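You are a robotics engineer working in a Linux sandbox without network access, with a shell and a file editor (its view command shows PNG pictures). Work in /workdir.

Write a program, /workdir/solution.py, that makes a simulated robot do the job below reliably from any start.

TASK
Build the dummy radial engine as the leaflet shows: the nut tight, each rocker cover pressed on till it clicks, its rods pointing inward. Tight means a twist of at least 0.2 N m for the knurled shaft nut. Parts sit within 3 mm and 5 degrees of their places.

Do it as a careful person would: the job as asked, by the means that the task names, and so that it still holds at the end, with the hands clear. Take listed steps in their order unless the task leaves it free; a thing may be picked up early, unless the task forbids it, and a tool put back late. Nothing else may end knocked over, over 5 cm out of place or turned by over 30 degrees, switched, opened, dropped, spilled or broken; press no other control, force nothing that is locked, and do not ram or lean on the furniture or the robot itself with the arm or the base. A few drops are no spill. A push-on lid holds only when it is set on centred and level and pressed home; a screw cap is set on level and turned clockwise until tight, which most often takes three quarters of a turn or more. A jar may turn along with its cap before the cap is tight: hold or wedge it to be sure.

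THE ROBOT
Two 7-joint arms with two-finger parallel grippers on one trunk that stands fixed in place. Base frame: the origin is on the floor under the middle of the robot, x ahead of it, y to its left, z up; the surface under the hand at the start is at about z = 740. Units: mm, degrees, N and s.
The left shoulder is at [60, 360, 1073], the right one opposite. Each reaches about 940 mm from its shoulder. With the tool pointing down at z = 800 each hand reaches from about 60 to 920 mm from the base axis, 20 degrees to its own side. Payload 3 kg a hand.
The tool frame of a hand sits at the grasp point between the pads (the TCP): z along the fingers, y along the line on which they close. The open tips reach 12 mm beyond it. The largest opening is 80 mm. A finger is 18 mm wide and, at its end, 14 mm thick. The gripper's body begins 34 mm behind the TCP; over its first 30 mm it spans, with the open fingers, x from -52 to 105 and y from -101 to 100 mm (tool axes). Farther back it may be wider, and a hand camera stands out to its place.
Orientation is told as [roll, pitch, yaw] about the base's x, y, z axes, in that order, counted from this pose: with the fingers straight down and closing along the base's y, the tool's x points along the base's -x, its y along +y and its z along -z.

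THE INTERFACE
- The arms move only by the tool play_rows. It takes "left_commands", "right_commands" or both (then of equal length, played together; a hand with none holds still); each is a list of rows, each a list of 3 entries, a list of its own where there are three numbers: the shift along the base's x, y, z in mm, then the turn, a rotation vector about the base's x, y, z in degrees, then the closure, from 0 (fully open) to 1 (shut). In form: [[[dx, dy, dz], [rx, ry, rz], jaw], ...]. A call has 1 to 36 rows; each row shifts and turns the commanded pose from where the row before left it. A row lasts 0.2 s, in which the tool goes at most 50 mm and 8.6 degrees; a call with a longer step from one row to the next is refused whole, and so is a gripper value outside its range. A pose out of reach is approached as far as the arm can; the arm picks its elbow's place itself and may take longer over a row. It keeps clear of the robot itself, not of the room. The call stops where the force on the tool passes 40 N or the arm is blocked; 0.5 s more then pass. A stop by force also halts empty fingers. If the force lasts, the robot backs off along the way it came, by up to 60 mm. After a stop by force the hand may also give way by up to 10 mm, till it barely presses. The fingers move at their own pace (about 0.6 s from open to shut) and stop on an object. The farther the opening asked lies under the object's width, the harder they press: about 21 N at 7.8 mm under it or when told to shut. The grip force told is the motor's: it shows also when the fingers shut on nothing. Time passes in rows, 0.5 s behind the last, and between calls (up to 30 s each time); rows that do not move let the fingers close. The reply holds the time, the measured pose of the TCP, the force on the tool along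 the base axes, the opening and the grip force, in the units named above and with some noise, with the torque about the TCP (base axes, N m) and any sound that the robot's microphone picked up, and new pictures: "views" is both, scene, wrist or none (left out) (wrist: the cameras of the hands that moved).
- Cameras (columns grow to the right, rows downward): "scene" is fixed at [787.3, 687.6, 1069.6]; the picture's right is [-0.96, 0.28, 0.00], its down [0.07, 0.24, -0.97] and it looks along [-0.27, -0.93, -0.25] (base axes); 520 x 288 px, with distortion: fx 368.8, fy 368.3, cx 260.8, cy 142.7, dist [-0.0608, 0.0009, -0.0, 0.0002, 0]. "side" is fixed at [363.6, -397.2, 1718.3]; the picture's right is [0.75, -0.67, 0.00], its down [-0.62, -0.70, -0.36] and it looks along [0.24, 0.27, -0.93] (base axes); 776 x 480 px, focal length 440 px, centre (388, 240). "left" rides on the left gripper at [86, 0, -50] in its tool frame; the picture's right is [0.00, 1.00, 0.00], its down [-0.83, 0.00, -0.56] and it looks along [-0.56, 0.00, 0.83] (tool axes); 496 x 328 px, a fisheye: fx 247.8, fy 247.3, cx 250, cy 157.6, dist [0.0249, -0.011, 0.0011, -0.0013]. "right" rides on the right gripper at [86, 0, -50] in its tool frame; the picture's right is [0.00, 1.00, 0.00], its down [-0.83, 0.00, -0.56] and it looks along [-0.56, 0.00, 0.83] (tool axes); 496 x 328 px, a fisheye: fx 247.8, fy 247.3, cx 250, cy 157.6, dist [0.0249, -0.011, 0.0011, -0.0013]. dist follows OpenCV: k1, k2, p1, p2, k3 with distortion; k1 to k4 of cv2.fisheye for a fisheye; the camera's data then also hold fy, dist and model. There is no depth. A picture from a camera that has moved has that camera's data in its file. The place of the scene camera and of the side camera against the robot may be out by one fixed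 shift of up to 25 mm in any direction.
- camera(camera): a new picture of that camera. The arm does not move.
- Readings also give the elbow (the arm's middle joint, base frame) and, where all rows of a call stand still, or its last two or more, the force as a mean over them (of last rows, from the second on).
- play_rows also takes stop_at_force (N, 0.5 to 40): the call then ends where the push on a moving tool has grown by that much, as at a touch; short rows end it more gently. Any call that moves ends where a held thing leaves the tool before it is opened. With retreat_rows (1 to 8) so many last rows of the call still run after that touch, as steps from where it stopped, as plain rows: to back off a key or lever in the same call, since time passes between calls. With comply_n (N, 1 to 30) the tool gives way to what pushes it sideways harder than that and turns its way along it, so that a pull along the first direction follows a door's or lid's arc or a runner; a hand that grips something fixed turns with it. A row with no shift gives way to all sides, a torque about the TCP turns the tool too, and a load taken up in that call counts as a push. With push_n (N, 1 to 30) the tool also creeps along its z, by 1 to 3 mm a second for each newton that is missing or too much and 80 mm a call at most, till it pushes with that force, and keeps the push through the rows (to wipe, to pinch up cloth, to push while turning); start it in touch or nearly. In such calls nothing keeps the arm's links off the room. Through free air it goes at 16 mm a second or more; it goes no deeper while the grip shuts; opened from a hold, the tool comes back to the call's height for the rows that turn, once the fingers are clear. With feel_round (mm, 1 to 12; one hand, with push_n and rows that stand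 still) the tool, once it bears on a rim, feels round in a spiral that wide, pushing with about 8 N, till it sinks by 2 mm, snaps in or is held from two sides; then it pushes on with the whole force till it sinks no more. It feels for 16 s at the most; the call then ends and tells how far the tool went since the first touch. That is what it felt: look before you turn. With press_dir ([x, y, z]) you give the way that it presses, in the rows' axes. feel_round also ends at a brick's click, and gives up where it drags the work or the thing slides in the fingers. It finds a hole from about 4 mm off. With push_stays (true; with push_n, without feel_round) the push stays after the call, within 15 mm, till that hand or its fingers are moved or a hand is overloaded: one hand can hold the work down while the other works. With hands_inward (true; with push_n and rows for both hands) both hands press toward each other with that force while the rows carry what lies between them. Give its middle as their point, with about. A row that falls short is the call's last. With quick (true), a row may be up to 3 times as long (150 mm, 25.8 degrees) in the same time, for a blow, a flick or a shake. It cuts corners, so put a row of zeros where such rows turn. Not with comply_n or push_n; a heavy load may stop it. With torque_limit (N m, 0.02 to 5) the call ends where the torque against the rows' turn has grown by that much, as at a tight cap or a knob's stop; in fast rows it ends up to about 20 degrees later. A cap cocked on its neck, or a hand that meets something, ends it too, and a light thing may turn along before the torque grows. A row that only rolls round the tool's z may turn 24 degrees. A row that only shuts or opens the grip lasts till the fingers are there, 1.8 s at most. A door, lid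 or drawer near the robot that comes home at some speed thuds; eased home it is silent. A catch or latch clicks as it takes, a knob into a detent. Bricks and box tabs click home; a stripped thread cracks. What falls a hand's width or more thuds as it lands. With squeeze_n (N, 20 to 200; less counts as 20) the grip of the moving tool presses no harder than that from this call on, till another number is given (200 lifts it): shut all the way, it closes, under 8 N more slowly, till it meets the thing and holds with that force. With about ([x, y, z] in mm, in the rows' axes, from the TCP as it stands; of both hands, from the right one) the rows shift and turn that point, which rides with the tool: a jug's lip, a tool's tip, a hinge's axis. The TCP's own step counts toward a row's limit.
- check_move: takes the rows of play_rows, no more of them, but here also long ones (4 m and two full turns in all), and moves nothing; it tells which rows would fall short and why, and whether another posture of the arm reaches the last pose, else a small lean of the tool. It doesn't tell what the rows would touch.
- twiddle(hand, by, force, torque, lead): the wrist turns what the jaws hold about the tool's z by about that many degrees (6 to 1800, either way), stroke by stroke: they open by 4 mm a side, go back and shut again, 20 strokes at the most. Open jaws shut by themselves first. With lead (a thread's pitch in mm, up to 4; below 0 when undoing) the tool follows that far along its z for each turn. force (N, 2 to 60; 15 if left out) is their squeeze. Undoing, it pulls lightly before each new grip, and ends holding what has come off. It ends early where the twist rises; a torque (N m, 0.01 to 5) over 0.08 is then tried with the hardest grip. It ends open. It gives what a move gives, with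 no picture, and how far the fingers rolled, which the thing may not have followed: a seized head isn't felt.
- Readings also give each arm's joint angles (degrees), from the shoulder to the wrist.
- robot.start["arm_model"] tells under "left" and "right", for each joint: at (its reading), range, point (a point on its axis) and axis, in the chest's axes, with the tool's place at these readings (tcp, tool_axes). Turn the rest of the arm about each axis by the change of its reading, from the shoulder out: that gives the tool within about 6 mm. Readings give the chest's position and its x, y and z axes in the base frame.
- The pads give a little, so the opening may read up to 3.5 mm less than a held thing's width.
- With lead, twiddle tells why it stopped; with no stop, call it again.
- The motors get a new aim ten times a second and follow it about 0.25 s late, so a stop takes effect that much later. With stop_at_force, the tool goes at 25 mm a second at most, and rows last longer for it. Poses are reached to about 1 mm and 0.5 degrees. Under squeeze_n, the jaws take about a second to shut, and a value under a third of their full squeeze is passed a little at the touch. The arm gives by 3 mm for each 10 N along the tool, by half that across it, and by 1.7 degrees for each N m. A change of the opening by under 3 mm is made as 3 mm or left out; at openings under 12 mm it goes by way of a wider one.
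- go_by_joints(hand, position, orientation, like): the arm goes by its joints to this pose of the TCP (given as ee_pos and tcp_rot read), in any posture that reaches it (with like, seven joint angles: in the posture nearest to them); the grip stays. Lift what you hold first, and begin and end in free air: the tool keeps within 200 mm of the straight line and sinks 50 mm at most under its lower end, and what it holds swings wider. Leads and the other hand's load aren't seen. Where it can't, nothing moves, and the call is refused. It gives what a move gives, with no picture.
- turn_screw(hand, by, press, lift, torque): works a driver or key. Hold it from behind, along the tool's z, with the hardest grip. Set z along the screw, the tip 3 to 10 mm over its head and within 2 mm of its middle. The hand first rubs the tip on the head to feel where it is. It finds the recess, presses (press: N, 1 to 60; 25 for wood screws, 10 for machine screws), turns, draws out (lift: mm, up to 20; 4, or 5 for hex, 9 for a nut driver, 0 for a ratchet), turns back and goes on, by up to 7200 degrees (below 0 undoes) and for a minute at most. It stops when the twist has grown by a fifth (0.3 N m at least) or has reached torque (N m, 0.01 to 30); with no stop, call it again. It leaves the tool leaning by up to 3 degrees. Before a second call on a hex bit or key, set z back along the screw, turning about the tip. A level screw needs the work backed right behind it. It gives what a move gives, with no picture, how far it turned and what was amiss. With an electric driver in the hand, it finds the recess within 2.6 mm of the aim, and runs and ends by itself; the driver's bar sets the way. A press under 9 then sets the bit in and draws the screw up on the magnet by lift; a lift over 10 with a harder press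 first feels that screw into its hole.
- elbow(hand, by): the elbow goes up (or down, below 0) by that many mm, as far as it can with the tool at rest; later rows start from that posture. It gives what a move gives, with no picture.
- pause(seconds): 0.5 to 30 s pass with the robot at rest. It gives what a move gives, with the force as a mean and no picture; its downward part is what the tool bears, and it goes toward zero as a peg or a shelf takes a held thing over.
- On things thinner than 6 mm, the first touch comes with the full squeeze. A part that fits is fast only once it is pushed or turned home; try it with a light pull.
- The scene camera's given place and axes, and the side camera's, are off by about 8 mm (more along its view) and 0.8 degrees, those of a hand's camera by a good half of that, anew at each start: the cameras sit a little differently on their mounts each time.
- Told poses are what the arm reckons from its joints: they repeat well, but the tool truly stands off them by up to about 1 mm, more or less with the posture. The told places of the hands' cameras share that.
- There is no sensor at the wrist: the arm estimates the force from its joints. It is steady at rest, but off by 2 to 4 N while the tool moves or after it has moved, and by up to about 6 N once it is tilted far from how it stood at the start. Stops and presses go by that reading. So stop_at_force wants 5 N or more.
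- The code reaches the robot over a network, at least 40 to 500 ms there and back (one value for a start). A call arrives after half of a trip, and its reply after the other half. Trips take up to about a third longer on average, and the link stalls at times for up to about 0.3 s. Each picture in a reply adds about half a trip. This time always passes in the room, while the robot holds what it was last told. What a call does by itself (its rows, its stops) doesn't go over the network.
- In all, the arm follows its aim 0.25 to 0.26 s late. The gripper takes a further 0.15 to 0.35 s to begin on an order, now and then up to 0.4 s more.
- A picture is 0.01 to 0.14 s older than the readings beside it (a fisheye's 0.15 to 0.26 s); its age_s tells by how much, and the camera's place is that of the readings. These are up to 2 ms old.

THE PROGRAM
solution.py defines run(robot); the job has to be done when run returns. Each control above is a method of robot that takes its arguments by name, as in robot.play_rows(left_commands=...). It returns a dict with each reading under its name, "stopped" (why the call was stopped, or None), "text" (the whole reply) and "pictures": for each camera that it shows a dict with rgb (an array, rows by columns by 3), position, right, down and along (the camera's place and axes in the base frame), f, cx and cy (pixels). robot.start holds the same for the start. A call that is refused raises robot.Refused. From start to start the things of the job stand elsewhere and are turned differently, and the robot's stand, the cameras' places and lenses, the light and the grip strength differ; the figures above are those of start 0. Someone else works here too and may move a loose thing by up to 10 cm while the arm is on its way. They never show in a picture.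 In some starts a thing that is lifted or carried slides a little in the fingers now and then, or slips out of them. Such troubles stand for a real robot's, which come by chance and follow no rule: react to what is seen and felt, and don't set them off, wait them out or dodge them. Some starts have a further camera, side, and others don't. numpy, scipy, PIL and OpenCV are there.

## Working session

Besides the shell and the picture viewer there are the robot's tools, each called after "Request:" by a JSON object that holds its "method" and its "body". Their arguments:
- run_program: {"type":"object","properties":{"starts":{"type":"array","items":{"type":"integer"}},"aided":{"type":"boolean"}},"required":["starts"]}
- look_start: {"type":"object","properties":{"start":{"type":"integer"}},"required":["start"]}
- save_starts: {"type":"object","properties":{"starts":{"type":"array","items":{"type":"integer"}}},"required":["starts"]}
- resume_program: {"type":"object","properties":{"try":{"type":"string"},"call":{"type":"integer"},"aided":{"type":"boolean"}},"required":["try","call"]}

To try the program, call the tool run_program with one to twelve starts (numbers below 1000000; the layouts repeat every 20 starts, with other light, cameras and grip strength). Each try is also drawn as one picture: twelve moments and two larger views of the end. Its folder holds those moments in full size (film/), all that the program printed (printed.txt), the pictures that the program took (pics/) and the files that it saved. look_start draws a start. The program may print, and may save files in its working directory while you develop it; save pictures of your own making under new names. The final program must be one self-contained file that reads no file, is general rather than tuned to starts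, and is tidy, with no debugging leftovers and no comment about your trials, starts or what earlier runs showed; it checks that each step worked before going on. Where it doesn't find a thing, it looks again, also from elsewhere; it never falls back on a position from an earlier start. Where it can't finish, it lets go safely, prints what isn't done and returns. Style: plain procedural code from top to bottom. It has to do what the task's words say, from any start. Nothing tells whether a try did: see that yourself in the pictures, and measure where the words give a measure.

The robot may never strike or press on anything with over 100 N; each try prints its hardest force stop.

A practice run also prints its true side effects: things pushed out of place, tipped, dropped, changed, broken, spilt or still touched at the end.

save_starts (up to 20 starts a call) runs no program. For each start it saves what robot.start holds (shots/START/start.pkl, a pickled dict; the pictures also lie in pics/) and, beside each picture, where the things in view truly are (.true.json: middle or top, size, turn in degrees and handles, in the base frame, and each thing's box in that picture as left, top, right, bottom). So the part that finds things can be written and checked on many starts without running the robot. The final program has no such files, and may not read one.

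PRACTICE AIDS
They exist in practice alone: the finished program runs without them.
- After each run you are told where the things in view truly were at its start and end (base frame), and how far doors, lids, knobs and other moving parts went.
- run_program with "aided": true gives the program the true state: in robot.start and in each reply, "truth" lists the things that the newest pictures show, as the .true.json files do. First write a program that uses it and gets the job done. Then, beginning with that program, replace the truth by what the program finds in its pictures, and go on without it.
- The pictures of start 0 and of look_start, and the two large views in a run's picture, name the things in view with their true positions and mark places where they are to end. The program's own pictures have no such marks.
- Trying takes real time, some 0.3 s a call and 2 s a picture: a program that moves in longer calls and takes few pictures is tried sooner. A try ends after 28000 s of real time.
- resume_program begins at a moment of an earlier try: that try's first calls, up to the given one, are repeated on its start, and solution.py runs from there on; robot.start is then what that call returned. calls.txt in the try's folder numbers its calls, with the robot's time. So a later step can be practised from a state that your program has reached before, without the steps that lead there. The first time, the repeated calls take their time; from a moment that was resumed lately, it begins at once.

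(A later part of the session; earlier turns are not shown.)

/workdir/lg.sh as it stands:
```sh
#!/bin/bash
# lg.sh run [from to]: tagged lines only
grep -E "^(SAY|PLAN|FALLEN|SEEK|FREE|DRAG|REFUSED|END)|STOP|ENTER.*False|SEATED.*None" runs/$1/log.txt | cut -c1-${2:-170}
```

```bash
cd /workdir && grep -n "" runs/025_start120/log.txt | sed -n '345,560p' | cut -c1-140
```

```text
345:   fit shaft nut q 0.81 [0.74 0.09 0.   0.   0.   0.  ] at [ 690.64 -487.83  740.  ] 45.0
346:#212 438.2 r1 [690.5, -487.5, 798.9] [-0.2, 0.0, 45.0] op 40.6 0.0 F [-0.9, 2.2, 1.2] T 0.04  
347:#213 441.1 r12 [691.1, -487.2, 753.9] [-0.2, 0.0, 45.0] op 40.6 0.1 F [-1.8, -0.1, 1.6] T 0.13  
348:#214 442.5 r2 [690.6, -487.3, 753.8] [-0.2, 0.0, 45.0] op 25.7 43.9 F [-1.7, 0.9, 2.1] T 0.12  
349:   carry 125.0
350:#215 444.7 r5 [689.5, -464.1, 864.7] [-0.3, 0.1, 45.0] op 25.7 43.9 F [-0.9, 1.5, 1.9] T -0.08  
351:#216 448.1 rJ [625.4, -131.6, 864.7] [0.0, 0.0, -40.4] op 25.7 44.2 F [-0.1, 2.6, -0.3] T 0.03   [27, 27, -5, 114, 4, 39, 60]
352:#217 449.5 r4 [625.6, -131.5, 866.6] [0.0, 0.0, -40.4] op 25.7 43.8 F [0.0, 2.2, -0.3] T -0.02 PIC 
353:   fit shaft nut q 0.85 [ 0.98  0.07  0.65 -0.06 -0.67 -0.  ] at [ 626.39 -132.08  852.75] -40.4
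354:   fit shaft nut q 0.85 [ 1.18  0.05  0.6  -0.09 -0.97 -0.  ] at [ 626.53 -132.23  852.7 ] -40.4
355:   fit engine q 0.70 [-0.62  1.98 -0.34 -0.07 -0.1  -0.07] at [ 627.82 -131.59  739.66] -100.5
356:#218 451.4 r2 [627.5, -130.9, 866.5] [0.2, 0.5, -40.4] op 25.7 43.8 F [-0.2, 2.6, -0.3] T -0.03  
357:#219 453.8 r9 [627.6, -131.7, 841.4] [0.1, 0.5, -40.4] op 25.7 43.8 F [0.9, -1.1, 2.2] T 0.03  
358:ENTER shaft nut True height 0.5 err [ 0.33 -0.7   0.11]
359:#220 455.4 r2 [627.2, -130.8, 841.3] [0.1, 0.5, -40.4] op 40.6 0.0 F [0.3, 0.9, 0.4] T -0.02  
360:#221 456.9 r5 [627.1, -130.7, 887.0] [0.1, 0.5, -40.4] op 40.6 0.0 F [-1.6, 1.6, -0.5] T 0.11 PIC 
361:   fit shaft nut q 0.82 [ 0.35 -0.02  0.17 -0.07 -0.38  0.  ] at [ 628.2  -131.71  827.17] -40.5
362:   fit shaft nut q 0.84 [ 0.68 -0.05 -7.7  -0.21 -1.99  0.  ] at [ 628.43 -131.95  827.3 ] -40.5
363:   SEATED shaft nut [ 0.35 -0.02  0.17 -0.07 -0.38  0.  ]
364:MOUNTED 11
365:#222 458.3 r2 [626.9, -131.0, 915.2] [0.1, 0.5, -40.4] op 40.6 0.0 F [-0.4, 2.6, 0.5] T -0.08  
366:#223 461.6 rJ [628.0, -131.6, 915.1] [-0.1, 0.1, 70.1] op 40.6 0.1 F [0.1, 0.1, 0.6] T 0.07   [20, 22, 2, 113, -1, 45, -47]
367:#224 463.1 r5 [627.8, -131.1, 879.5] [-0.1, 0.1, 70.0] op 79.7 0.0 F [-0.5, 2.4, 1.2] T 0.01 PIC 
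368:   fit engine q 0.72 [ 0.12  0.38 -0.22 -0.1  -0.18  0.18] at [ 628.17 -131.78  739.78] -100.3
369:#225 464.9 r1 [628.0, -130.8, 860.4] [-0.1, 0.1, 70.0] op 79.7 0.1 F [0.2, 3.1, 1.5] T -0.03  
370:#226 466.5 r1 [628.0, -131.4, 834.6] [-0.1, 0.1, 70.0] op 79.7 0.0 F [-0.1, 1.3, 2.7] T 0.09  
371:#227 467.9 r4 [628.1, -131.8, 834.6] [0.1, 0.3, -0.5] op 79.7 0.0 F [-0.1, 2.1, 0.1] T 0.03  
372:#228 468.6 r1 [628.1, -131.3, 834.6] [0.1, 0.3, -4.3] op 79.7 0.1 F [0.2, 2.4, -0.8] T -0.04  
373:#229 469.4 r1 [628.3, -131.7, 834.6] [0.1, 0.3, -8.0] op 79.7 0.0 F [-0.6, 2.3, 0.5] T -0.08  
374:#230 470.2 r1 [628.0, -131.1, 834.8] [-0.3, 0.0, -12.2] op 79.7 0.0 F [-0.8, 2.2, 1.1] T 0.05  
375:#231 470.9 r1 [628.2, -131.7, 834.7] [-0.3, 0.0, -16.1] op 79.7 0.2 F [-1.2, 1.5, 0.8] T 0.17  
376:#232 471.7 r1 [628.2, -132.3, 834.7] [-0.3, 0.0, -20.3] op 79.7 0.0 F [-0.4, 2.4, 0.8] T 0.05  
377:#233 472.5 r1 [628.2, -131.9, 834.9] [-0.2, 0.0, -24.0] op 79.7 0.1 F [-0.8, 1.3, 2.1] T 0.1  
378:#234 473.2 r1 [628.2, -131.6, 834.1] [-0.2, 0.0, -27.9] op 79.7 0.0 F [-0.7, 1.6, 2.4] T 0.13  
379:#235 474.0 r1 [628.3, -131.9, 834.4] [-0.2, -0.1, -32.2] op 79.7 0.0 F [0.4, 1.5, 1.6] T 0.17  
380:#236 474.8 r1 [628.2, -131.5, 834.4] [-0.2, 0.0, -35.9] op 79.7 0.1 F [-1.0, 0.7, 1.2] T 0.2  
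381:#237 475.6 r1 [628.3, -131.7, 834.4] [-0.2, -0.1, -39.8] op 79.7 0.1 F [-3.4, 0.7, 0.5] T 0.1  
382:#238 478.8 r11 [628.5, -131.5, 834.5] [-0.1, 0.0, -179.7] op 43.7 0.0 F [-1.0, 1.5, 0.5] T -0.05  
383:#239 482.0 r11 [626.5, -131.3, 833.8] [-0.1, -0.1, -0.3] op 25.9 44.1 F [-8.5, -0.9, 0.6] T -0.05  
384:#240 482.8 r1 [626.5, -131.2, 833.8] [-0.1, 0.0, -8.2] op 25.9 44.0 F [-6.7, -0.3, 1.3] T -0.04  
385:#241 483.7 r2 [626.6, -131.1, 833.7] [-0.1, 0.0, -16.4] op 25.9 44.1 F [-0.9, 1.1, 2.0] T -0.1  
386:#242 484.5 r1 [626.6, -131.0, 833.7] [-0.1, 0.0, -24.1] op 25.9 44.0 F [-5.0, 0.9, 0.4] T 0.0  
387:#243 485.2 r1 [626.7, -130.9, 833.7] [-0.1, 0.0, -32.3] op 25.9 43.5 F [-4.8, 1.6, 1.7] T -0.11  
388:#244 486.1 r1 [626.8, -130.8, 833.7] [-0.1, 0.0, -40.2] op 25.9 43.7 F [-4.2, 1.6, 0.6] T 0.09  
389:#245 489.5 r11 [628.4, -130.6, 834.9] [0.1, 0.0, -179.7] op 43.7 0.0 F [-0.6, -0.4, -0.8] T 0.13  
390:#246 492.6 r11 [626.7, -131.5, 833.9] [0.1, -0.1, -0.3] op 26.2 44.1 F [-6.6, 0.3, 1.2] T 0.03  
391:#247 493.4 r1 [626.7, -131.4, 833.8] [0.1, 0.0, -8.3] op 26.2 43.3 F [-5.8, 2.7, 0.0] T -0.06  
392:#248 494.4 r2 [626.8, -131.3, 833.8] [0.1, 0.0, -16.4] op 26.2 43.9 F [-5.4, 1.9, -0.3] T -0.09  
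393:#249 495.1 r1 [626.8, -131.2, 833.8] [0.1, 0.0, -24.2] op 26.2 43.2 F [-3.9, 0.3, 3.0] T -0.07  
394:#250 495.9 r1 [626.9, -131.1, 833.7] [0.1, 0.0, -32.3] op 26.2 43.9 F [-4.9, -0.6, 2.3] T -0.09  
395:#251 496.7 r1 [627.0, -131.0, 833.7] [0.2, 0.0, -40.2] op 26.2 43.9 F [-7.1, 0.4, 0.8] T -0.04  
396:#252 500.2 r11 [628.6, -131.7, 834.4] [0.2, 0.0, -179.7] op 44.2 0.1 F [0.4, 1.1, -0.6] T -0.15  
397:#253 503.4 r11 [626.8, -131.6, 833.5] [0.2, 0.0, -0.4] op 25.7 43.7 F [-5.0, 1.6, 1.3] T 0.12  
398:#254 504.2 r1 [626.8, -131.5, 833.5] [0.2, 0.1, -8.1] op 25.7 43.6 F [-7.4, 2.5, 1.1] T 0.14  
399:#255 505.1 r2 [626.9, -131.4, 833.5] [0.3, 0.0, -16.2] op 25.7 43.4 F [-4.6, 1.5, 0.8] T 0.03  
400:#256 505.9 r1 [626.9, -131.3, 833.4] [0.3, 0.0, -24.2] op 25.7 44.1 F [-5.5, 1.8, 1.5] T -0.05  
401:#257 506.7 r1 [627.0, -131.2, 833.4] [0.3, 0.1, -32.2] op 25.9 44.4 F [-3.5, 0.7, 2.0] T 0.07  
402:#258 507.4 r1 [627.2, -131.1, 833.4] [0.0, -0.1, -40.2] op 25.7 44.2 F [-6.4, 0.7, 2.2] T 0.01  
403:#259 510.6 r11 [628.2, -131.7, 834.4] [0.0, 0.0, -179.4] op 43.7 0.2 F [-2.6, 2.2, 1.0] T -0.1  
404:#260 513.8 r11 [626.9, -131.3, 833.6] [0.1, -0.1, -0.5] op 25.9 44.2 F [-5.7, 3.1, 2.1] T 0.23  
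405:#261 514.5 r1 [626.9, -131.2, 833.6] [0.3, -0.1, -8.1] op 25.9 44.3 F [-6.2, 3.7, 2.6] T 0.18  
406:#262 515.5 r2 [627.0, -131.1, 833.5] [0.0, 0.1, -16.1] op 25.7 44.1 F [-4.7, 5.5, 2.3] T 0.14  
407:#263 516.3 r1 [627.1, -131.0, 833.5] [-0.1, 0.2, -24.4] op 25.7 43.4 F [-5.2, 2.7, 2.5] T 0.02  
408:#264 517.0 r1 [627.2, -131.0, 833.5] [0.0, 0.0, -32.3] op 25.7 44.4 F [-4.1, 1.9, 0.9] T 0.05  
409:#265 517.8 r1 [627.7, -131.4, 833.5] [0.0, 0.1, -40.1] op 25.7 44.4 F [-4.0, -0.4, 0.8] T 0.04  
410:#266 521.0 r11 [628.2, -131.2, 834.3] [0.1, 0.1, -179.8] op 43.7 0.0 F [-2.0, 2.9, 1.4] T 0.01  
411:#267 524.1 r11 [627.5, -131.5, 833.7] [0.0, 0.0, -0.4] op 26.2 44.4 F [-2.1, 0.4, 0.8] T -0.07  
412:#268 524.9 r1 [627.5, -131.4, 833.7] [0.0, 0.0, -8.2] op 26.2 44.1 F [-2.4, -0.1, 0.4] T -0.02  
413:#269 525.9 r2 [627.5, -131.4, 833.7] [0.0, 0.1, -16.2] op 26.2 44.3 F [-3.2, 0.3, -1.1] T -0.01  
414:#270 526.6 r1 [627.6, -131.3, 833.6] [0.0, 0.1, -24.4] op 26.2 44.0 F [-3.5, 1.8, 0.0] T -0.04  
415:#271 527.4 r1 [627.6, -131.3, 833.6] [0.1, 0.1, -32.1] op 26.2 43.6 F [-5.0, 0.4, -0.5] T 0.05  
416:#272 528.1 r1 [627.6, -131.2, 833.6] [0.1, 0.1, -40.0] op 26.2 43.9 F [-4.8, 0.9, 0.7] T 0.05  
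417:#273 531.7 r11 [628.0, -131.5, 834.7] [0.2, 0.0, -179.4] op 44.2 0.1 F [-0.7, 1.7, 1.4] T 0.07  
418:#274 534.9 r11 [627.1, -131.5, 833.7] [0.2, 0.1, -0.4] op 25.9 44.1 F [-4.9, -0.7, 1.7] T 0.01  
419:#275 535.7 r1 [627.1, -131.4, 833.7] [0.1, 0.1, -8.3] op 25.7 44.5 F [-4.3, -0.3, 0.1] T -0.04  
420:#276 536.7 r2 [627.2, -131.3, 833.7] [0.1, 0.1, -16.2] op 25.7 43.9 F [-6.0, 1.0, 0.2] T -0.02  
421:#277 537.5 r1 [627.2, -131.2, 833.7] [0.1, 0.1, -24.0] op 25.7 43.6 F [-2.6, 0.3, 0.9] T -0.04  
422:#278 538.2 r1 [627.3, -131.2, 833.6] [0.1, 0.2, -32.1] op 25.7 44.5 F [-4.9, 2.1, 0.7] T 0.0  
423:#279 539.0 r1 [627.3, -131.1, 833.6] [0.1, 0.1, -40.1] op 25.7 44.2 F [-6.2, 1.1, 0.9] T -0.13  
424:#280 542.6 r11 [628.2, -131.6, 834.1] [0.3, 0.0, -179.6] op 43.7 0.1 F [-1.5, 0.7, 0.5] T -0.08  
425:#281 545.8 r11 [627.4, -131.4, 833.3] [-0.1, -0.1, -0.2] op 25.7 44.0 F [-4.1, -0.2, 2.0] T 0.07  
426:#282 546.6 r1 [627.4, -131.4, 833.3] [-0.2, 0.0, -8.2] op 25.7 43.7 F [-5.8, 1.5, 1.4] T 0.16  
427:#283 547.6 r2 [627.5, -131.3, 833.3] [-0.3, 0.0, -16.1] op 25.7 43.5 F [-5.7, 0.4, 2.3] T 0.13  
428:#284 548.4 r1 [627.5, -131.2, 833.2] [-0.3, 0.0, -24.2] op 25.7 44.1 F [-5.9, 1.9, 1.1] T 0.03  
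429:#285 549.2 r1 [627.6, -131.2, 833.3] [-0.1, 0.2, -32.2] op 25.7 43.9 F [-7.6, 2.6, 1.4] T -0.02  
430:#286 550.0 r1 [627.7, -131.2, 833.2] [-0.1, 0.2, -40.0] op 25.7 43.8 F [-6.4, 0.8, 1.5] T -0.04  
431:#287 553.3 r11 [628.8, -131.8, 834.5] [0.1, 0.0, -179.8] op 43.7 0.1 F [-1.1, 0.7, 0.0] T 0.01  
432:#288 556.8 r11 [627.3, -131.5, 833.9] [0.2, 0.0, -0.2] op 26.2 44.3 F [-5.4, 1.9, 2.3] T -0.06  
433:#289 557.6 r1 [627.3, -131.5, 833.8] [0.2, 0.0, -8.3] op 26.2 44.1 F [-4.0, 0.5, 1.7] T -0.17  
434:#290 558.5 r2 [627.3, -131.4, 833.8] [0.2, 0.0, -16.2] op 26.2 43.9 F [-7.0, 0.1, 0.3] T -0.09  
435:#291 559.3 r1 [627.4, -131.3, 833.8] [0.2, 0.0, -24.2] op 26.2 43.7 F [-5.8, 2.5, 1.2] T -0.02  
436:#292 560.1 r1 [627.4, -131.3, 833.8] [0.3, 0.1, -32.1] op 26.2 44.1 F [-6.1, 1.9, 2.5] T 0.02  
437:#293 560.8 r1 [627.5, -131.2, 833.7] [0.3, 0.1, -39.9] op 26.2 44.2 F [-5.8, 3.8, 2.8] T 0.09  
438:#294 564.4 r11 [627.9, -130.8, 834.4] [0.2, 0.0, -179.3] op 44.2 0.0 F [-1.0, 1.2, 0.9] T 0.08  
439:#295 567.6 r11 [627.7, -131.3, 833.7] [0.2, 0.3, -0.2] op 25.9 44.1 F [-4.1, 1.5, 0.7] T 0.15  
440:#296 569.1 r1 [627.7, -131.3, 833.7] [0.1, 0.2, -7.9] op 25.9 43.9 F [-0.8, 2.8, 1.3] T 0.1  
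441:#297 570.0 r2 [627.7, -131.3, 833.7] [0.1, 0.2, -15.8] op 25.9 44.8 F [-1.5, 1.2, -2.6] T -0.03  
442:#298 570.8 r1 [627.7, -131.2, 833.7] [0.1, 0.2, -23.9] op 25.9 43.6 F [-0.5, 1.9, -2.0] T -0.01  
443:#299 571.6 r1 [627.7, -131.2, 833.6] [0.1, 0.2, -32.2] op 25.9 44.1 F [0.0, 0.8, -1.3] T 0.16  
444:#300 572.4 r1 [627.8, -131.2, 833.6] [0.1, 0.2, -40.0] op 25.9 43.6 F [0.3, 0.5, -2.9] T -0.09  
445:#301 576.3 r11 [628.0, -131.3, 835.0] [0.1, 0.1, -180.0] op 43.9 0.1 F [-1.4, 0.5, 2.7] T -0.06  
446:#302 580.2 r11 [628.0, -131.2, 833.9] [0.0, 0.3, 0.0] op 25.4 44.3 F [-1.6, 1.8, 1.3] T -0.07  
447:#303 581.1 r1 [627.9, -131.2, 833.9] [0.0, 0.1, -7.7] op 25.4 44.2 F [-6.6, 1.5, 2.7] T 0.2  
448:#304 582.8 r2 [627.9, -131.2, 834.0] [0.1, 0.1, -15.6] op 25.4 43.6 F [-4.3, 2.7, 2.1] T 0.28  
449:#305 583.6 r1 [627.6, -130.9, 834.0] [0.0, 0.2, -23.6] op 25.4 44.5 F [-4.9, 1.4, -0.6] T 0.37  
450:#306 584.3 r1 [628.1, -132.1, 833.9] [0.0, 0.3, -31.5] op 25.4 43.9 F [-2.3, 1.5, 0.2] T 0.23  
451:#307 585.1 r1 [628.5, -131.1, 833.9] [-0.1, 0.0, -39.4] op 25.4 43.7 F [-0.1, 5.0, -0.6] T 0.28  
452:#308 587.4 r3 [628.5, -131.6, 834.4] [-0.1, -0.1, -0.1] op 44.4 0.2 F [-0.8, 1.3, 1.5] T -0.01  
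453:#309 589.2 r4 [628.5, -131.3, 834.6] [-0.1, -0.1, -0.2] op 25.4 43.7 F [-0.1, 1.6, 1.6] T 0.01  
454:#310 590.0 r1 [628.5, -131.3, 834.6] [-0.1, -0.1, -1.8] op 25.4 43.5 F [-0.2, 1.1, 1.8] T 0.08  
455:#311 590.7 r1 [628.4, -131.3, 834.6] [-0.1, -0.1, -3.8] op 25.4 44.8 F [-0.2, 0.5, 2.0] T 0.23  
456:#312 591.5 r1 [628.4, -131.3, 834.6] [-0.1, -0.1, -5.5] op 25.4 43.9 F [-0.7, -0.1, 2.0] T 0.23  
457:#313 592.2 r1 [628.4, -131.3, 834.6] [0.0, -0.1, -7.2] op 25.4 43.5 F [-0.2, 0.1, 1.7] T 0.26  
458:#314 593.0 r1 [628.3, -131.3, 834.6] [0.0, -0.1, -9.0] op 25.4 44.0 F [-1.8, 0.1, 3.5] T 0.33  
459:#315 593.8 r1 [628.3, -131.3, 834.6] [0.0, -0.1, -11.0] op 25.4 43.8 F [-1.7, 0.6, 3.7] T 0.28  
460:#316 594.5 r1 [628.3, -131.3, 834.6] [0.0, -0.2, -13.0] op 25.4 44.0 F [-0.8, 0.2, 3.1] T 0.39  
461:#317 595.3 r1 [628.3, -131.3, 834.6] [0.0, -0.2, -15.1] op 25.7 44.1 F [1.4, 0.3, 0.9] T 0.48  
462:#318 596.2 r1 [628.1, -131.2, 834.6] [0.0, -0.2, -17.1] op 25.7 44.4 F [-0.9, -0.8, 2.4] T 0.44  
463:#319 597.6 r2 [627.9, -130.7, 834.4] [-0.1, -0.2, 0.2] op 43.7 0.1 F [0.0, 2.6, -0.4] T 0.01  
464:#320 599.5 r4 [628.1, -131.3, 834.5] [0.0, -0.2, 0.0] op 25.9 43.3 F [0.2, 2.6, -0.8] T 0.02  
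465:#321 600.3 r1 [628.2, -131.3, 834.5] [0.0, -0.2, -1.6] op 25.9 44.1 F [0.0, 2.4, 0.2] T 0.18  
466:#322 601.0 r1 [628.1, -131.3, 834.5] [0.0, -0.2, -3.7] op 25.7 44.2 F [-0.4, 2.3, -0.1] T 0.14  
467:#323 601.8 r1 [628.1, -131.3, 834.5] [0.0, -0.2, -5.7] op 25.7 44.0 F [-1.0, 1.1, -0.3] T 0.1  
468:#324 602.5 r1 [628.1, -131.2, 834.5] [0.0, -0.2, -7.8] op 25.4 44.4 F [-0.8, 0.7, 0.2] T 0.15  
469:#325 603.3 r1 [628.0, -131.2, 834.5] [0.0, -0.2, -9.7] op 25.4 44.1 F [0.2, 0.7, -0.4] T 0.24  
470:#326 604.1 r1 [628.0, -131.2, 834.5] [0.0, -0.2, -11.3] op 25.4 44.2 F [-0.1, 0.9, -0.1] T 0.38  
471:#327 604.8 r1 [628.0, -131.2, 834.5] [0.0, -0.2, -13.3] op 25.4 43.9 F [-1.0, 0.0, -0.8] T 0.35  
472:#328 605.6 r1 [628.0, -131.2, 834.5] [0.0, -0.2, -14.9] op 25.4 44.2 F [1.4, 0.0, -0.6] T 0.55  
473:SAY The nut took a twist of 0.41 N m.
474:#329 607.0 r2 [628.1, -131.3, 834.6] [0.0, -0.2, -15.8] op 79.7 0.1 F [-0.1, 0.1, -0.8] T -0.02  
475:#330 608.5 r5 [628.4, -131.8, 879.6] [0.0, -0.2, -15.8] op 79.7 0.1 F [1.1, 1.2, -0.4] T 0.03 PIC 
476:MOUNTED 11
477:   fit engine q 0.40 [-0.53  0.02  0.09 -0.09 -0.15 -3.46] at [ 628.28 -131.26  740.09] -103.8
478:SAY Looking again: the engine is not where it was
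479:#331 610.8 r3 [627.7, -131.1, 915.1] [0.0, -0.2, -15.8] op 79.7 0.1 F [-1.4, 1.6, 0.0] T 0.08  
480:#332 613.9 rJ [300.1, -350.2, 1139.9] [0.2, -0.1, -0.1] op 79.7 0.1 F [0.1, 2.1, 0.5] T -0.05   [2, -61, 0, 156, 0, 85, 2]
481:#333 616.6 lJ [536.1, 214.8, 923.1] [0.2, 20.0, -0.1] op 58.3 0.1 F [0.5, 0.5, -0.6] T 0.16   [15, 14, 0, 122, 6, 64, 12]
482:#334 618.4 l4 [536.0, 215.0, 923.2] [0.2, 20.0, -0.1] op 79.9 0.1 F [0.5, 0.5, -0.5] T 0.16 PIC 
483:#335 620.5 lJ [750.8, 215.1, 938.7] [0.1, 8.3, -0.1] op 79.9 0.1 F [1.6, -1.3, -0.5] T 0.18   [12, 41, -1, 76, 2, 71, 10]
484:#336 621.8 l4 [750.5, 215.0, 938.6] [0.1, 8.3, -0.1] op 79.9 0.0 F [1.1, -1.4, -0.5] T 0.15 PIC 
485:#337 623.5 lJ [749.8, 35.1, 937.9] [0.0, 8.0, 0.0] op 79.9 0.1 F [1.4, 0.2, -1.0] T 0.15   [24, 57, 2, 49, 2, 82, 24]
486:#338 624.9 l4 [750.0, 35.1, 938.2] [-0.1, 8.0, 0.0] op 79.9 0.0 F [0.8, 0.6, -1.8] T 0.22 PIC 
487:#339 627.4 lJ [535.1, 35.0, 923.3] [0.0, 19.8, -0.1] op 79.9 0.1 F [2.2, -0.7, -1.0] T 0.11   [30, 24, 1, 106, 10, 68, 26]
488:#340 628.8 l4 [535.6, 35.2, 923.2] [0.1, 19.9, 0.0] op 79.9 0.0 F [2.1, -1.0, -1.3] T 0.09 PIC 
489:#341 631.7 lJ [299.3, 540.5, 1140.0] [0.1, 0.0, -0.2] op 79.9 0.1 F [0.3, -0.4, -0.7] T 0.19   [-38, -48, 1, 150, 0, 78, -38]
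490:#342 634.5 rJ [536.1, -344.6, 923.4] [-0.1, 19.9, 0.0] op 79.7 0.1 F [0.6, 2.0, 1.1] T -0.11   [2, 10, -1, 126, 1, 64, 1]
491:#343 635.9 r4 [535.9, -344.9, 923.9] [-0.1, 19.8, 0.0] op 79.7 0.1 F [0.4, 2.0, 0.9] T -0.11 PIC 
492:#344 638.1 rJ [750.5, -344.4, 938.4] [-0.1, 8.2, 0.0] op 79.7 0.1 F [-2.9, -0.3, 1.3] T 0.06   [2, 38, -1, 82, 0, 69, 1]
493:#345 639.4 r4 [750.4, -344.4, 938.6] [-0.1, 8.1, 0.0] op 79.7 0.0 F [-2.9, -0.5, 1.4] T 0.03 PIC 
494:#346 640.7 rJ [750.5, -185.3, 939.1] [-0.3, 8.1, -0.1] op 79.7 0.0 F [-2.3, 0.7, -0.8] T -0.03   [14, 42, 0, 74, 2, 72, 13]
495:#347 642.1 r4 [750.4, -184.5, 938.2] [-0.1, 8.1, 0.0] op 79.7 0.0 F [-3.0, 1.2, -1.2] T -0.06 PIC 
496:#348 644.4 rJ [535.8, -184.7, 923.6] [-0.2, 19.7, -0.2] op 79.7 0.1 F [0.0, 2.9, 1.2] T 0.07   [15, 14, 3, 120, 6, 64, 15]
497:#349 645.7 r4 [535.9, -184.6, 923.7] [-0.2, 19.8, -0.2] op 79.7 0.0 F [-0.2, 2.8, 1.5] T 0.03 PIC 
498:ENGINE [ 628.94 -131.89] 90 0.6727087221509802
499:PARTS [('roc', 702, -301, -10, 1.0), ('roc', 419, -204, -16, 0.99), ('roc', 534, -275, 20, 0.97), ('roc', 448, -505, -16, 0.97), ('roc',
500:#350 659.0 rJ [629.2, -131.6, 915.6] [-0.2, -0.2, 70.3] op 79.7 0.2 F [-0.9, 1.5, 2.0] T -0.03   [20, 22, 1, 113, -1, 45, -48]
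501:#351 660.6 r5 [629.3, -131.6, 879.8] [-0.1, -0.2, 70.2] op 79.7 0.0 F [-1.0, 2.5, 0.0] T 0.08 PIC 
502:   fit engine q 0.74 [ 0.81  0.16 -0.43  0.04  0.03  0.02] at [ 628.77 -131.08  739.57] 90.4
503:#352 662.4 r1 [628.9, -130.5, 859.9] [-0.1, -0.2, 70.2] op 79.7 0.0 F [0.6, 0.6, 0.5] T 0.05  
504:#353 663.9 r1 [629.2, -131.1, 834.8] [-0.1, -0.2, 70.2] op 79.7 0.2 F [0.1, 0.3, 2.1] T 0.01  
505:#354 665.3 r4 [628.3, -130.6, 834.2] [0.1, -0.1, -0.5] op 79.7 0.2 F [-2.5, 0.1, 2.5] T -0.11  
506:#355 666.0 r1 [628.7, -131.1, 834.2] [0.0, -0.1, -3.9] op 79.7 0.1 F [-2.2, 0.9, 2.3] T -0.01  
507:#356 666.8 r1 [629.0, -131.0, 834.3] [0.0, -0.1, -8.2] op 79.7 0.0 F [-2.0, 1.3, 3.1] T 0.03  
508:#357 667.6 r1 [628.7, -130.5, 834.3] [0.1, -0.1, -12.1] op 79.7 0.0 F [0.0, -0.1, 2.5] T 0.02  
509:#358 668.3 r1 [629.0, -131.3, 834.3] [0.1, -0.1, -16.1] op 79.7 0.2 F [0.0, 1.4, 2.5] T -0.02  
510:#359 669.1 r1 [629.0, -131.2, 834.3] [0.1, -0.1, -20.1] op 79.7 0.1 F [-1.3, 1.8, 2.1] T 0.02  
511:#360 669.9 r1 [628.9, -131.0, 834.2] [0.1, -0.1, -24.0] op 79.7 0.1 F [-0.8, 1.4, 2.1] T 0.05  
512:#361 670.6 r1 [629.1, -131.4, 834.3] [0.1, -0.1, -28.3] op 79.7 0.0 F [-1.8, 1.2, 1.8] T -0.02  
513:#362 671.4 r1 [628.9, -131.1, 834.2] [0.1, -0.1, -31.9] op 79.7 0.0 F [-3.2, 0.9, 0.8] T -0.02  
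514:#363 672.1 r1 [629.1, -131.5, 834.2] [0.1, -0.1, -35.9] op 79.7 0.0 F [-2.6, 0.9, 1.2] T 0.16  
515:#364 673.1 r1 [629.0, -131.1, 834.4] [0.1, -0.1, -40.1] op 79.7 0.0 F [-0.9, 0.6, 0.4] T 0.21  
516:#365 676.2 r11 [628.8, -130.4, 834.3] [0.0, 0.0, -179.7] op 43.7 0.2 F [-1.1, 1.1, 1.8] T -0.1  
517:#366 679.4 r11 [629.2, -130.4, 834.2] [0.0, 0.0, -0.2] op 25.4 43.8 F [-1.8, 2.0, 2.3] T 0.17  
518:#367 680.1 r1 [629.2, -130.2, 834.2] [0.0, -0.1, -6.9] op 25.4 43.9 F [-1.3, 2.7, 1.3] T 0.53  
519:#368 681.1 r2 [629.1, -130.0, 834.2] [0.0, -0.1, -15.3] op 25.9 44.0 F [-0.8, 1.7, 2.9] T 0.24  
520:#369 681.9 r1 [629.4, -130.0, 834.2] [0.1, -0.2, -23.9] op 25.9 43.8 F [2.6, 5.1, 1.6] T 0.21  
521:#370 682.8 r1 [629.0, -129.6, 834.3] [0.1, 0.0, -31.8] op 25.4 43.6 F [0.5, 5.7, 1.5] T 0.17  
522:#371 683.7 r1 [628.9, -130.4, 834.2] [0.2, -0.1, -39.3] op 25.4 43.9 F [2.1, 4.3, 0.7] T 0.41  
523:#372 686.1 r3 [629.0, -130.6, 834.5] [-0.1, 0.0, 0.2] op 44.4 0.1 F [-1.6, 0.7, 1.0] T -0.1  
524:#373 687.9 r4 [629.0, -131.9, 834.7] [-0.2, 0.0, -0.1] op 25.7 43.5 F [-0.2, -2.7, 1.3] T -0.31  
525:#374 688.6 r1 [628.7, -131.8, 834.7] [-0.2, -0.1, -2.2] op 25.4 43.6 F [-0.9, -1.7, 0.9] T -0.04  
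526:#375 689.4 r1 [629.0, -131.7, 834.7] [-0.2, 0.0, -3.6] op 25.4 43.8 F [-2.3, -3.4, 1.2] T 0.02  
527:#376 690.2 r1 [628.7, -131.7, 834.7] [-0.3, -0.1, -5.4] op 25.4 43.6 F [0.1, -2.2, 0.0] T 0.23  
528:#377 690.9 r1 [629.0, -131.6, 834.7] [-0.2, 0.1, -7.2] op 25.4 43.9 F [0.6, -3.7, 0.3] T 0.22  
529:#378 691.7 r1 [628.6, -131.5, 834.7] [-0.3, 0.0, -9.0] op 25.4 44.4 F [0.3, -3.2, 0.5] T 0.46  
530:#379 692.5 r1 [628.9, -131.1, 834.7] [-0.3, 0.0, -11.0] op 25.4 44.2 F [1.0, -2.0, 0.7] T 0.55  
531:#380 693.2 r1 [628.9, -131.1, 834.7] [-0.2, 0.1, -13.1] op 25.7 44.4 F [-0.3, -1.4, 0.8] T 0.61  
532:#381 694.6 r2 [628.7, -130.6, 834.7] [-0.3, 0.1, 0.1] op 43.7 0.1 F [-1.7, 1.7, 0.8] T -0.08  
533:#382 696.5 r4 [628.7, -131.8, 834.6] [-0.2, 0.1, -0.4] op 25.7 43.4 F [-3.9, -0.4, 2.1] T -0.04  
534:#383 697.3 r1 [629.0, -131.8, 834.6] [-0.1, 0.1, -1.8] op 25.4 43.4 F [-2.3, -0.3, 2.1] T 0.07  
535:#384 698.1 r1 [628.8, -131.7, 834.7] [-0.1, 0.1, -3.9] op 25.4 42.8 F [-0.7, -0.4, 1.5] T -0.02  
536:#385 698.8 r1 [628.7, -131.6, 834.7] [-0.1, 0.1, -5.6] op 25.4 42.6 F [0.2, -0.3, 1.7] T 0.16  
537:#386 699.6 r1 [628.7, -131.5, 834.7] [-0.1, 0.1, -7.4] op 25.4 42.3 F [-4.5, -0.8, 3.9] T 0.28  
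538:#387 700.4 r1 [628.7, -131.5, 834.7] [-0.1, 0.1, -9.4] op 25.4 42.4 F [-1.8, 0.2, 2.8] T 0.49  
539:#388 701.1 r1 [628.6, -131.4, 834.7] [-0.1, 0.1, -11.0] op 25.4 42.9 F [0.0, 0.7, 2.1] T 0.62  
540:SAY The nut took a twist of 0.42 N m.
541:#389 702.7 r2 [628.7, -131.5, 834.7] [-0.1, 0.1, -12.2] op 79.9 0.1 F [-0.8, 1.0, 2.0] T 0.12  
542:#390 704.2 r5 [629.1, -130.9, 879.6] [-0.1, 0.1, -12.2] op 79.9 0.0 F [-1.6, -0.7, 1.1] T -0.06 PIC 
543:MOUNTED 11
544:   fit engine q 0.39 [ -0.22  -1.97  -0.23   0.08  -0.09 -12.46] at [ 630.74 -131.29  739.77] 78.0
545:SAY Looking again: the engine is not where it was
546:#391 706.5 r3 [628.8, -130.7, 914.8] [-0.1, 0.1, -12.2] op 79.9 0.0 F [-0.8, 1.1, 1.1] T -0.18  
547:#392 709.6 rJ [299.8, -350.0, 1140.2] [0.1, 0.0, -0.1] op 79.9 0.1 F [-1.4, 2.0, 1.3] T 0.01   [2, -61, 0, 156, 0, 85, 2]
548:#393 712.3 lJ [475.7, 144.7, 953.5] [-0.1, 20.2, 0.0] op 79.9 0.0 F [1.4, -0.6, -1.2] T 0.21   [17, 6, 7, 128, 8, 65, 20]
549:#394 713.6 l4 [475.7, 144.9, 953.7] [-0.1, 20.1, 0.0] op 79.9 0.1 F [1.3, -0.6, -1.3] T 0.21 PIC 
550:#395 715.6 lJ [690.3, 145.0, 968.2] [0.1, 8.2, 0.0] op 79.9 0.0 F [-0.6, -0.8, -0.5] T 0.25   [18, 31, 0, 89, 3, 68, 17]
551:#396 716.9 l4 [690.1, 145.1, 968.4] [0.1, 8.1, 0.0] op 79.9 0.0 F [-0.2, -0.3, -0.6] T 0.16 PIC 
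552:#397 718.7 lJ [690.1, -35.1, 968.1] [0.2, 8.1, 0.0] op 79.9 0.0 F [0.6, 0.0, -1.1] T 0.08   [31, 48, 0, 59, 4, 79, 30]
553:#398 720.0 l4 [690.0, -34.8, 968.4] [0.1, 8.1, 0.1] op 79.9 0.1 F [0.0, 0.3, -1.5] T 0.14 PIC 
554:#399 722.4 lJ [475.6, -35.2, 953.7] [0.1, 19.7, 0.0] op 79.9 0.0 F [1.3, -0.7, -0.6] T 0.15   [37, 20, 3, 107, 12, 68, 34]
555:#400 723.7 l4 [475.7, -35.2, 953.8] [0.1, 19.8, 0.1] op 79.9 0.1 F [1.5, -0.4, -1.0] T 0.19 PIC 
556:#401 726.8 lJ [299.9, 540.2, 1140.0] [-0.1, 0.0, 0.1] op 79.9 0.1 F [-0.6, 0.3, -1.4] T 0.18   [-38, -48, 1, 150, 1, 78, -37]
557:#402 729.3 rJ [475.6, -415.1, 953.8] [0.0, 19.9, -0.2] op 79.9 0.0 F [-1.6, 1.6, 1.1] T 0.09   [-3, -1, -3, 136, -2, 65, -5]
558:#403 730.6 r4 [475.9, -414.8, 953.5] [0.0, 19.8, -0.2] op 79.9 0.1 F [-1.8, 1.1, 0.9] T 0.03 PIC 
559:#404 733.3 rJ [690.3, -414.8, 968.7] [-0.1, 8.2, -0.2] op 79.9 0.0 F [-0.1, 1.3, 3.1] T 0.05   [-3, 25, -2, 98, 0, 65, -5]
560:#405 734.7 r4 [690.3, -414.8, 968.7] [-0.1, 8.2, -0.2] op 79.9 0.1 F [-0.1, 1.5, 3.0] T 0.06 PIC 
```

```bash
cd /workdir && ./lg.sh 025_start136 | head -80
```

```text
SAY Looking again: the plate is not where it was
PLAN cylinder left hold 0 cost 0 w 28/42 tilt 0 from [474.3   30.68 740.  ] 9 seat 1
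PLAN cylinder left hold 0 cost 0 w 28/42 tilt 0 from [476.61 -44.99 740.  ] -3 seat 0
PLAN cylinder left hold 0 cost 0 w 28/42 tilt 0 from [349.82 155.38 740.  ] -2 seat -1
PLAN cylinder left hold 0 cost 0 w 28/42 tilt 0 from [371.92  80.97 740.  ] -14 seat -2
PLAN cylinder left hold 0 cost 0 w 28/42 tilt 0 from [372.14  21.52 740.  ] -11 seat 2
PLAN cylinder right hold 0 cost 0 w 28/42 tilt 0 from [362.89 -37.12 740.  ] -8 seat -3
PLAN cylinder right hold 5 cost 5 w 28/42 tilt 0 from [511.72 136.   740.  ] -18 seat 3
REFUSED go_by_joints [420.0, -212.0505807509021, 875.0] [0.0, 31.999999999999993, 178.24353023997205] it found no way there; nothing moved
PLAN crankcase front right hold 0 cost 0 w 40/54 tilt 0 from [563.89  25.95 740.  ] 0 seat 0
PLAN ignition ring right hold 0 cost 0 w 59/73 tilt 0 from [ 550.08 -428.99  740.  ] 0 seat 0
PLAN gear housing right hold 0 cost 0 w 44/58 tilt 0 from [627.29 173.72 740.  ] 0 seat 0
PLAN shaft nut right hold 0 cost 0 w 26/40 tilt 0 from [ 460.24 -518.13  740.  ] 45 seat 1
SAY The nut took a twist of 0.41 N m.
PLAN rocker cover right hold 3 cost 4 w 30/44 tilt 0 from [ 325.23 -450.08  740.  ] 14 seat 1
PLAN rocker cover right hold 0 cost 0 w 30/44 tilt 0 from [ 454.17 -401.98  740.  ] 2 seat 0
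PLAN rocker cover right hold 3 cost 4 w 30/44 tilt 0 from [ 437.9  -459.53  740.  ] 14 seat -1
#391 735.9 r12 [558.4, -255.5, 805.2] [0.1, 14.9, -26.5] op 29.3 37.9 F [0.2, 0.7, 0.2] T 0.13  STOP stopped in row 12 (right hand): the force on the tool changed by as m
ENTER rocker cover False height 4.0 err [0.06 1.71 0.21]
#396 749.5 r11 [561.4, -254.6, 805.5] [0.3, 14.9, -23.3] op 29.3 37.9 F [-0.3, -0.7, 0.6] T 0.0  STOP stopped in row 11 (right hand): the force on the tool changed by as 
ENTER rocker cover False height 6.2 err [2.12 0.09 0.05]
#401 763.0 r11 [559.6, -253.7, 805.0] [0.3, 14.8, -22.9] op 29.3 37.8 F [-0.6, 0.7, 0.3] T 0.13  STOP stopped in row 11 (right hand): the force on the tool changed by as 
ENTER rocker cover False height 4.1 err [-0.13  1.76 -0.19]
FREE [476.    16.   756.13] [ 0. 14.  0.] tilt 1 fall 1
PLAN rocker cover right hold 0 cost 0 w 30/44 tilt 0 from [474.54  15.54 740.  ] -1 seat -1
#419 804.0 r12 [558.6, -251.4, 801.6] [-0.1, 0.1, 158.7] op 29.3 37.5 F [0.3, 0.5, 1.3] T 0.06  STOP stopped in row 12 (right hand): the force on the tool changed by as m
PLAN rocker cover right hold 6 cost 6 w 16/30 tilt 0 from [ 374.21 -390.4   740.  ] -3 seat -2
PLAN rocker cover right hold 7 cost 6 w 16/30 tilt 0 from [ 335.85 -545.59  740.  ] -31 seat 2
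#449 868.0 r12 [416.7, -158.8, 801.1] [0.0, 0.0, 44.5] op 15.6 38.0 F [0.0, 1.7, 0.1] T 0.02  STOP stopped in row 12 (right hand): the force on the tool changed by as muc
PLAN rocker cover right hold [  0. -10.  20.] cost 16 w 32/46 tilt 0 from [ 390.89 -336.83  740.  ] 8 RELAY
FREE [476.    -9.   755.98] [  0. -10.   0.] tilt 0 fall 0
PLAN rocker cover right hold 0 cost 0 w 30/44 tilt 0 from [483.04  -8.99 740.  ] -12 seat -3
PLAN rocker cover right hold 0 cost 0 w 30/44 tilt 0 from [485.65 -10.83 740.  ] 0 seat -3
PLAN rocker cover right hold [   0.   40. -110.] cost 17 w 16/30 tilt 0 from [ 508.83 -331.19  740.  ] -20 RELAY
FREE [476.    -9.   757.58] [ 0. 40.  0.] tilt 0 fall 0
#486 954.8 r5 [502.0, -347.5, 872.4] [-0.1, 40.0, -109.9] op 0.0 28.0 F [1.5, -0.1, -1.0] T 0.16  STOP stopped in row 5 (right hand): the held thing left the tool; the co
SAY Looking again: the rocker cover slipped out of the fingers
   SEATED rocker cover None
   SEATED rocker cover None
   SEATED rocker cover None
FALLEN rocker cover q 0.92 spot [ 546.76 -353.14  749.89] at [ 546.73 -352.11  746.47] [   0.   -0. -174.] tilt 0
SEEK rocker cover [ 546.77 -352.12  747.  ] True
FALLEN rocker cover q 0.89 spot [ 416.03 -163.82  789.35] at [ 416.47 -163.61  790.3 ] [  0.   1. 138.] tilt 1
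SEEK rocker cover [ 415.94 -163.93  788.57] True
PLAN rocker cover right hold [  0.  20. -90.] cost 14 w 17/31 tilt 0 from [ 546.72 -352.11  740.  ] -174 RELAY
FREE [476.    -9.   756.95] [ 0. 20.  0.] tilt 0 fall 0
PLAN rocker cover right hold 0 cost 0 w 30/44 tilt 0 from [459.95  -9.87 740.  ] -84 seat -3
#574 1190.1 r12 [393.7, -235.5, 801.3] [0.4, -3.0, 9.6] op 29.3 37.9 F [0.6, -0.1, -0.1] T 0.0  STOP stopped in row 12 (right hand): the force on the tool changed by as m
#610 1265.9 r2 [417.6, -163.6, 808.8] [0.1, -0.2, -42.3] op 9.5 0.1 F [-1.4, -0.4, 10.1] T 0.05  STOP stopped in row 2 (right hand): the force on the tool passed its limi
#618 1280.0 r2 [395.3, -235.6, 808.7] [-0.1, -0.2, 9.5] op 0.0 0.1 F [2.4, 1.2, 1.9] T -0.1  STOP stopped in row 2 (right hand): the force on the tool passed its limit at
#626 1294.3 r2 [439.1, -298.5, 809.0] [0.1, -0.1, 60.5] op 0.4 0.7 F [1.2, 0.0, 1.3] T 0.07  STOP stopped in row 2 (right hand): the force on the tool passed its limit at
#634 1308.3 r2 [514.3, -304.0, 808.9] [-0.1, -0.2, 111.9] op 9.7 0.0 F [0.3, -0.1, 2.7] T 0.12  STOP stopped in row 2 (right hand): the force on the tool passed its limit
SAY The engine is built.
END cpu 141
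```

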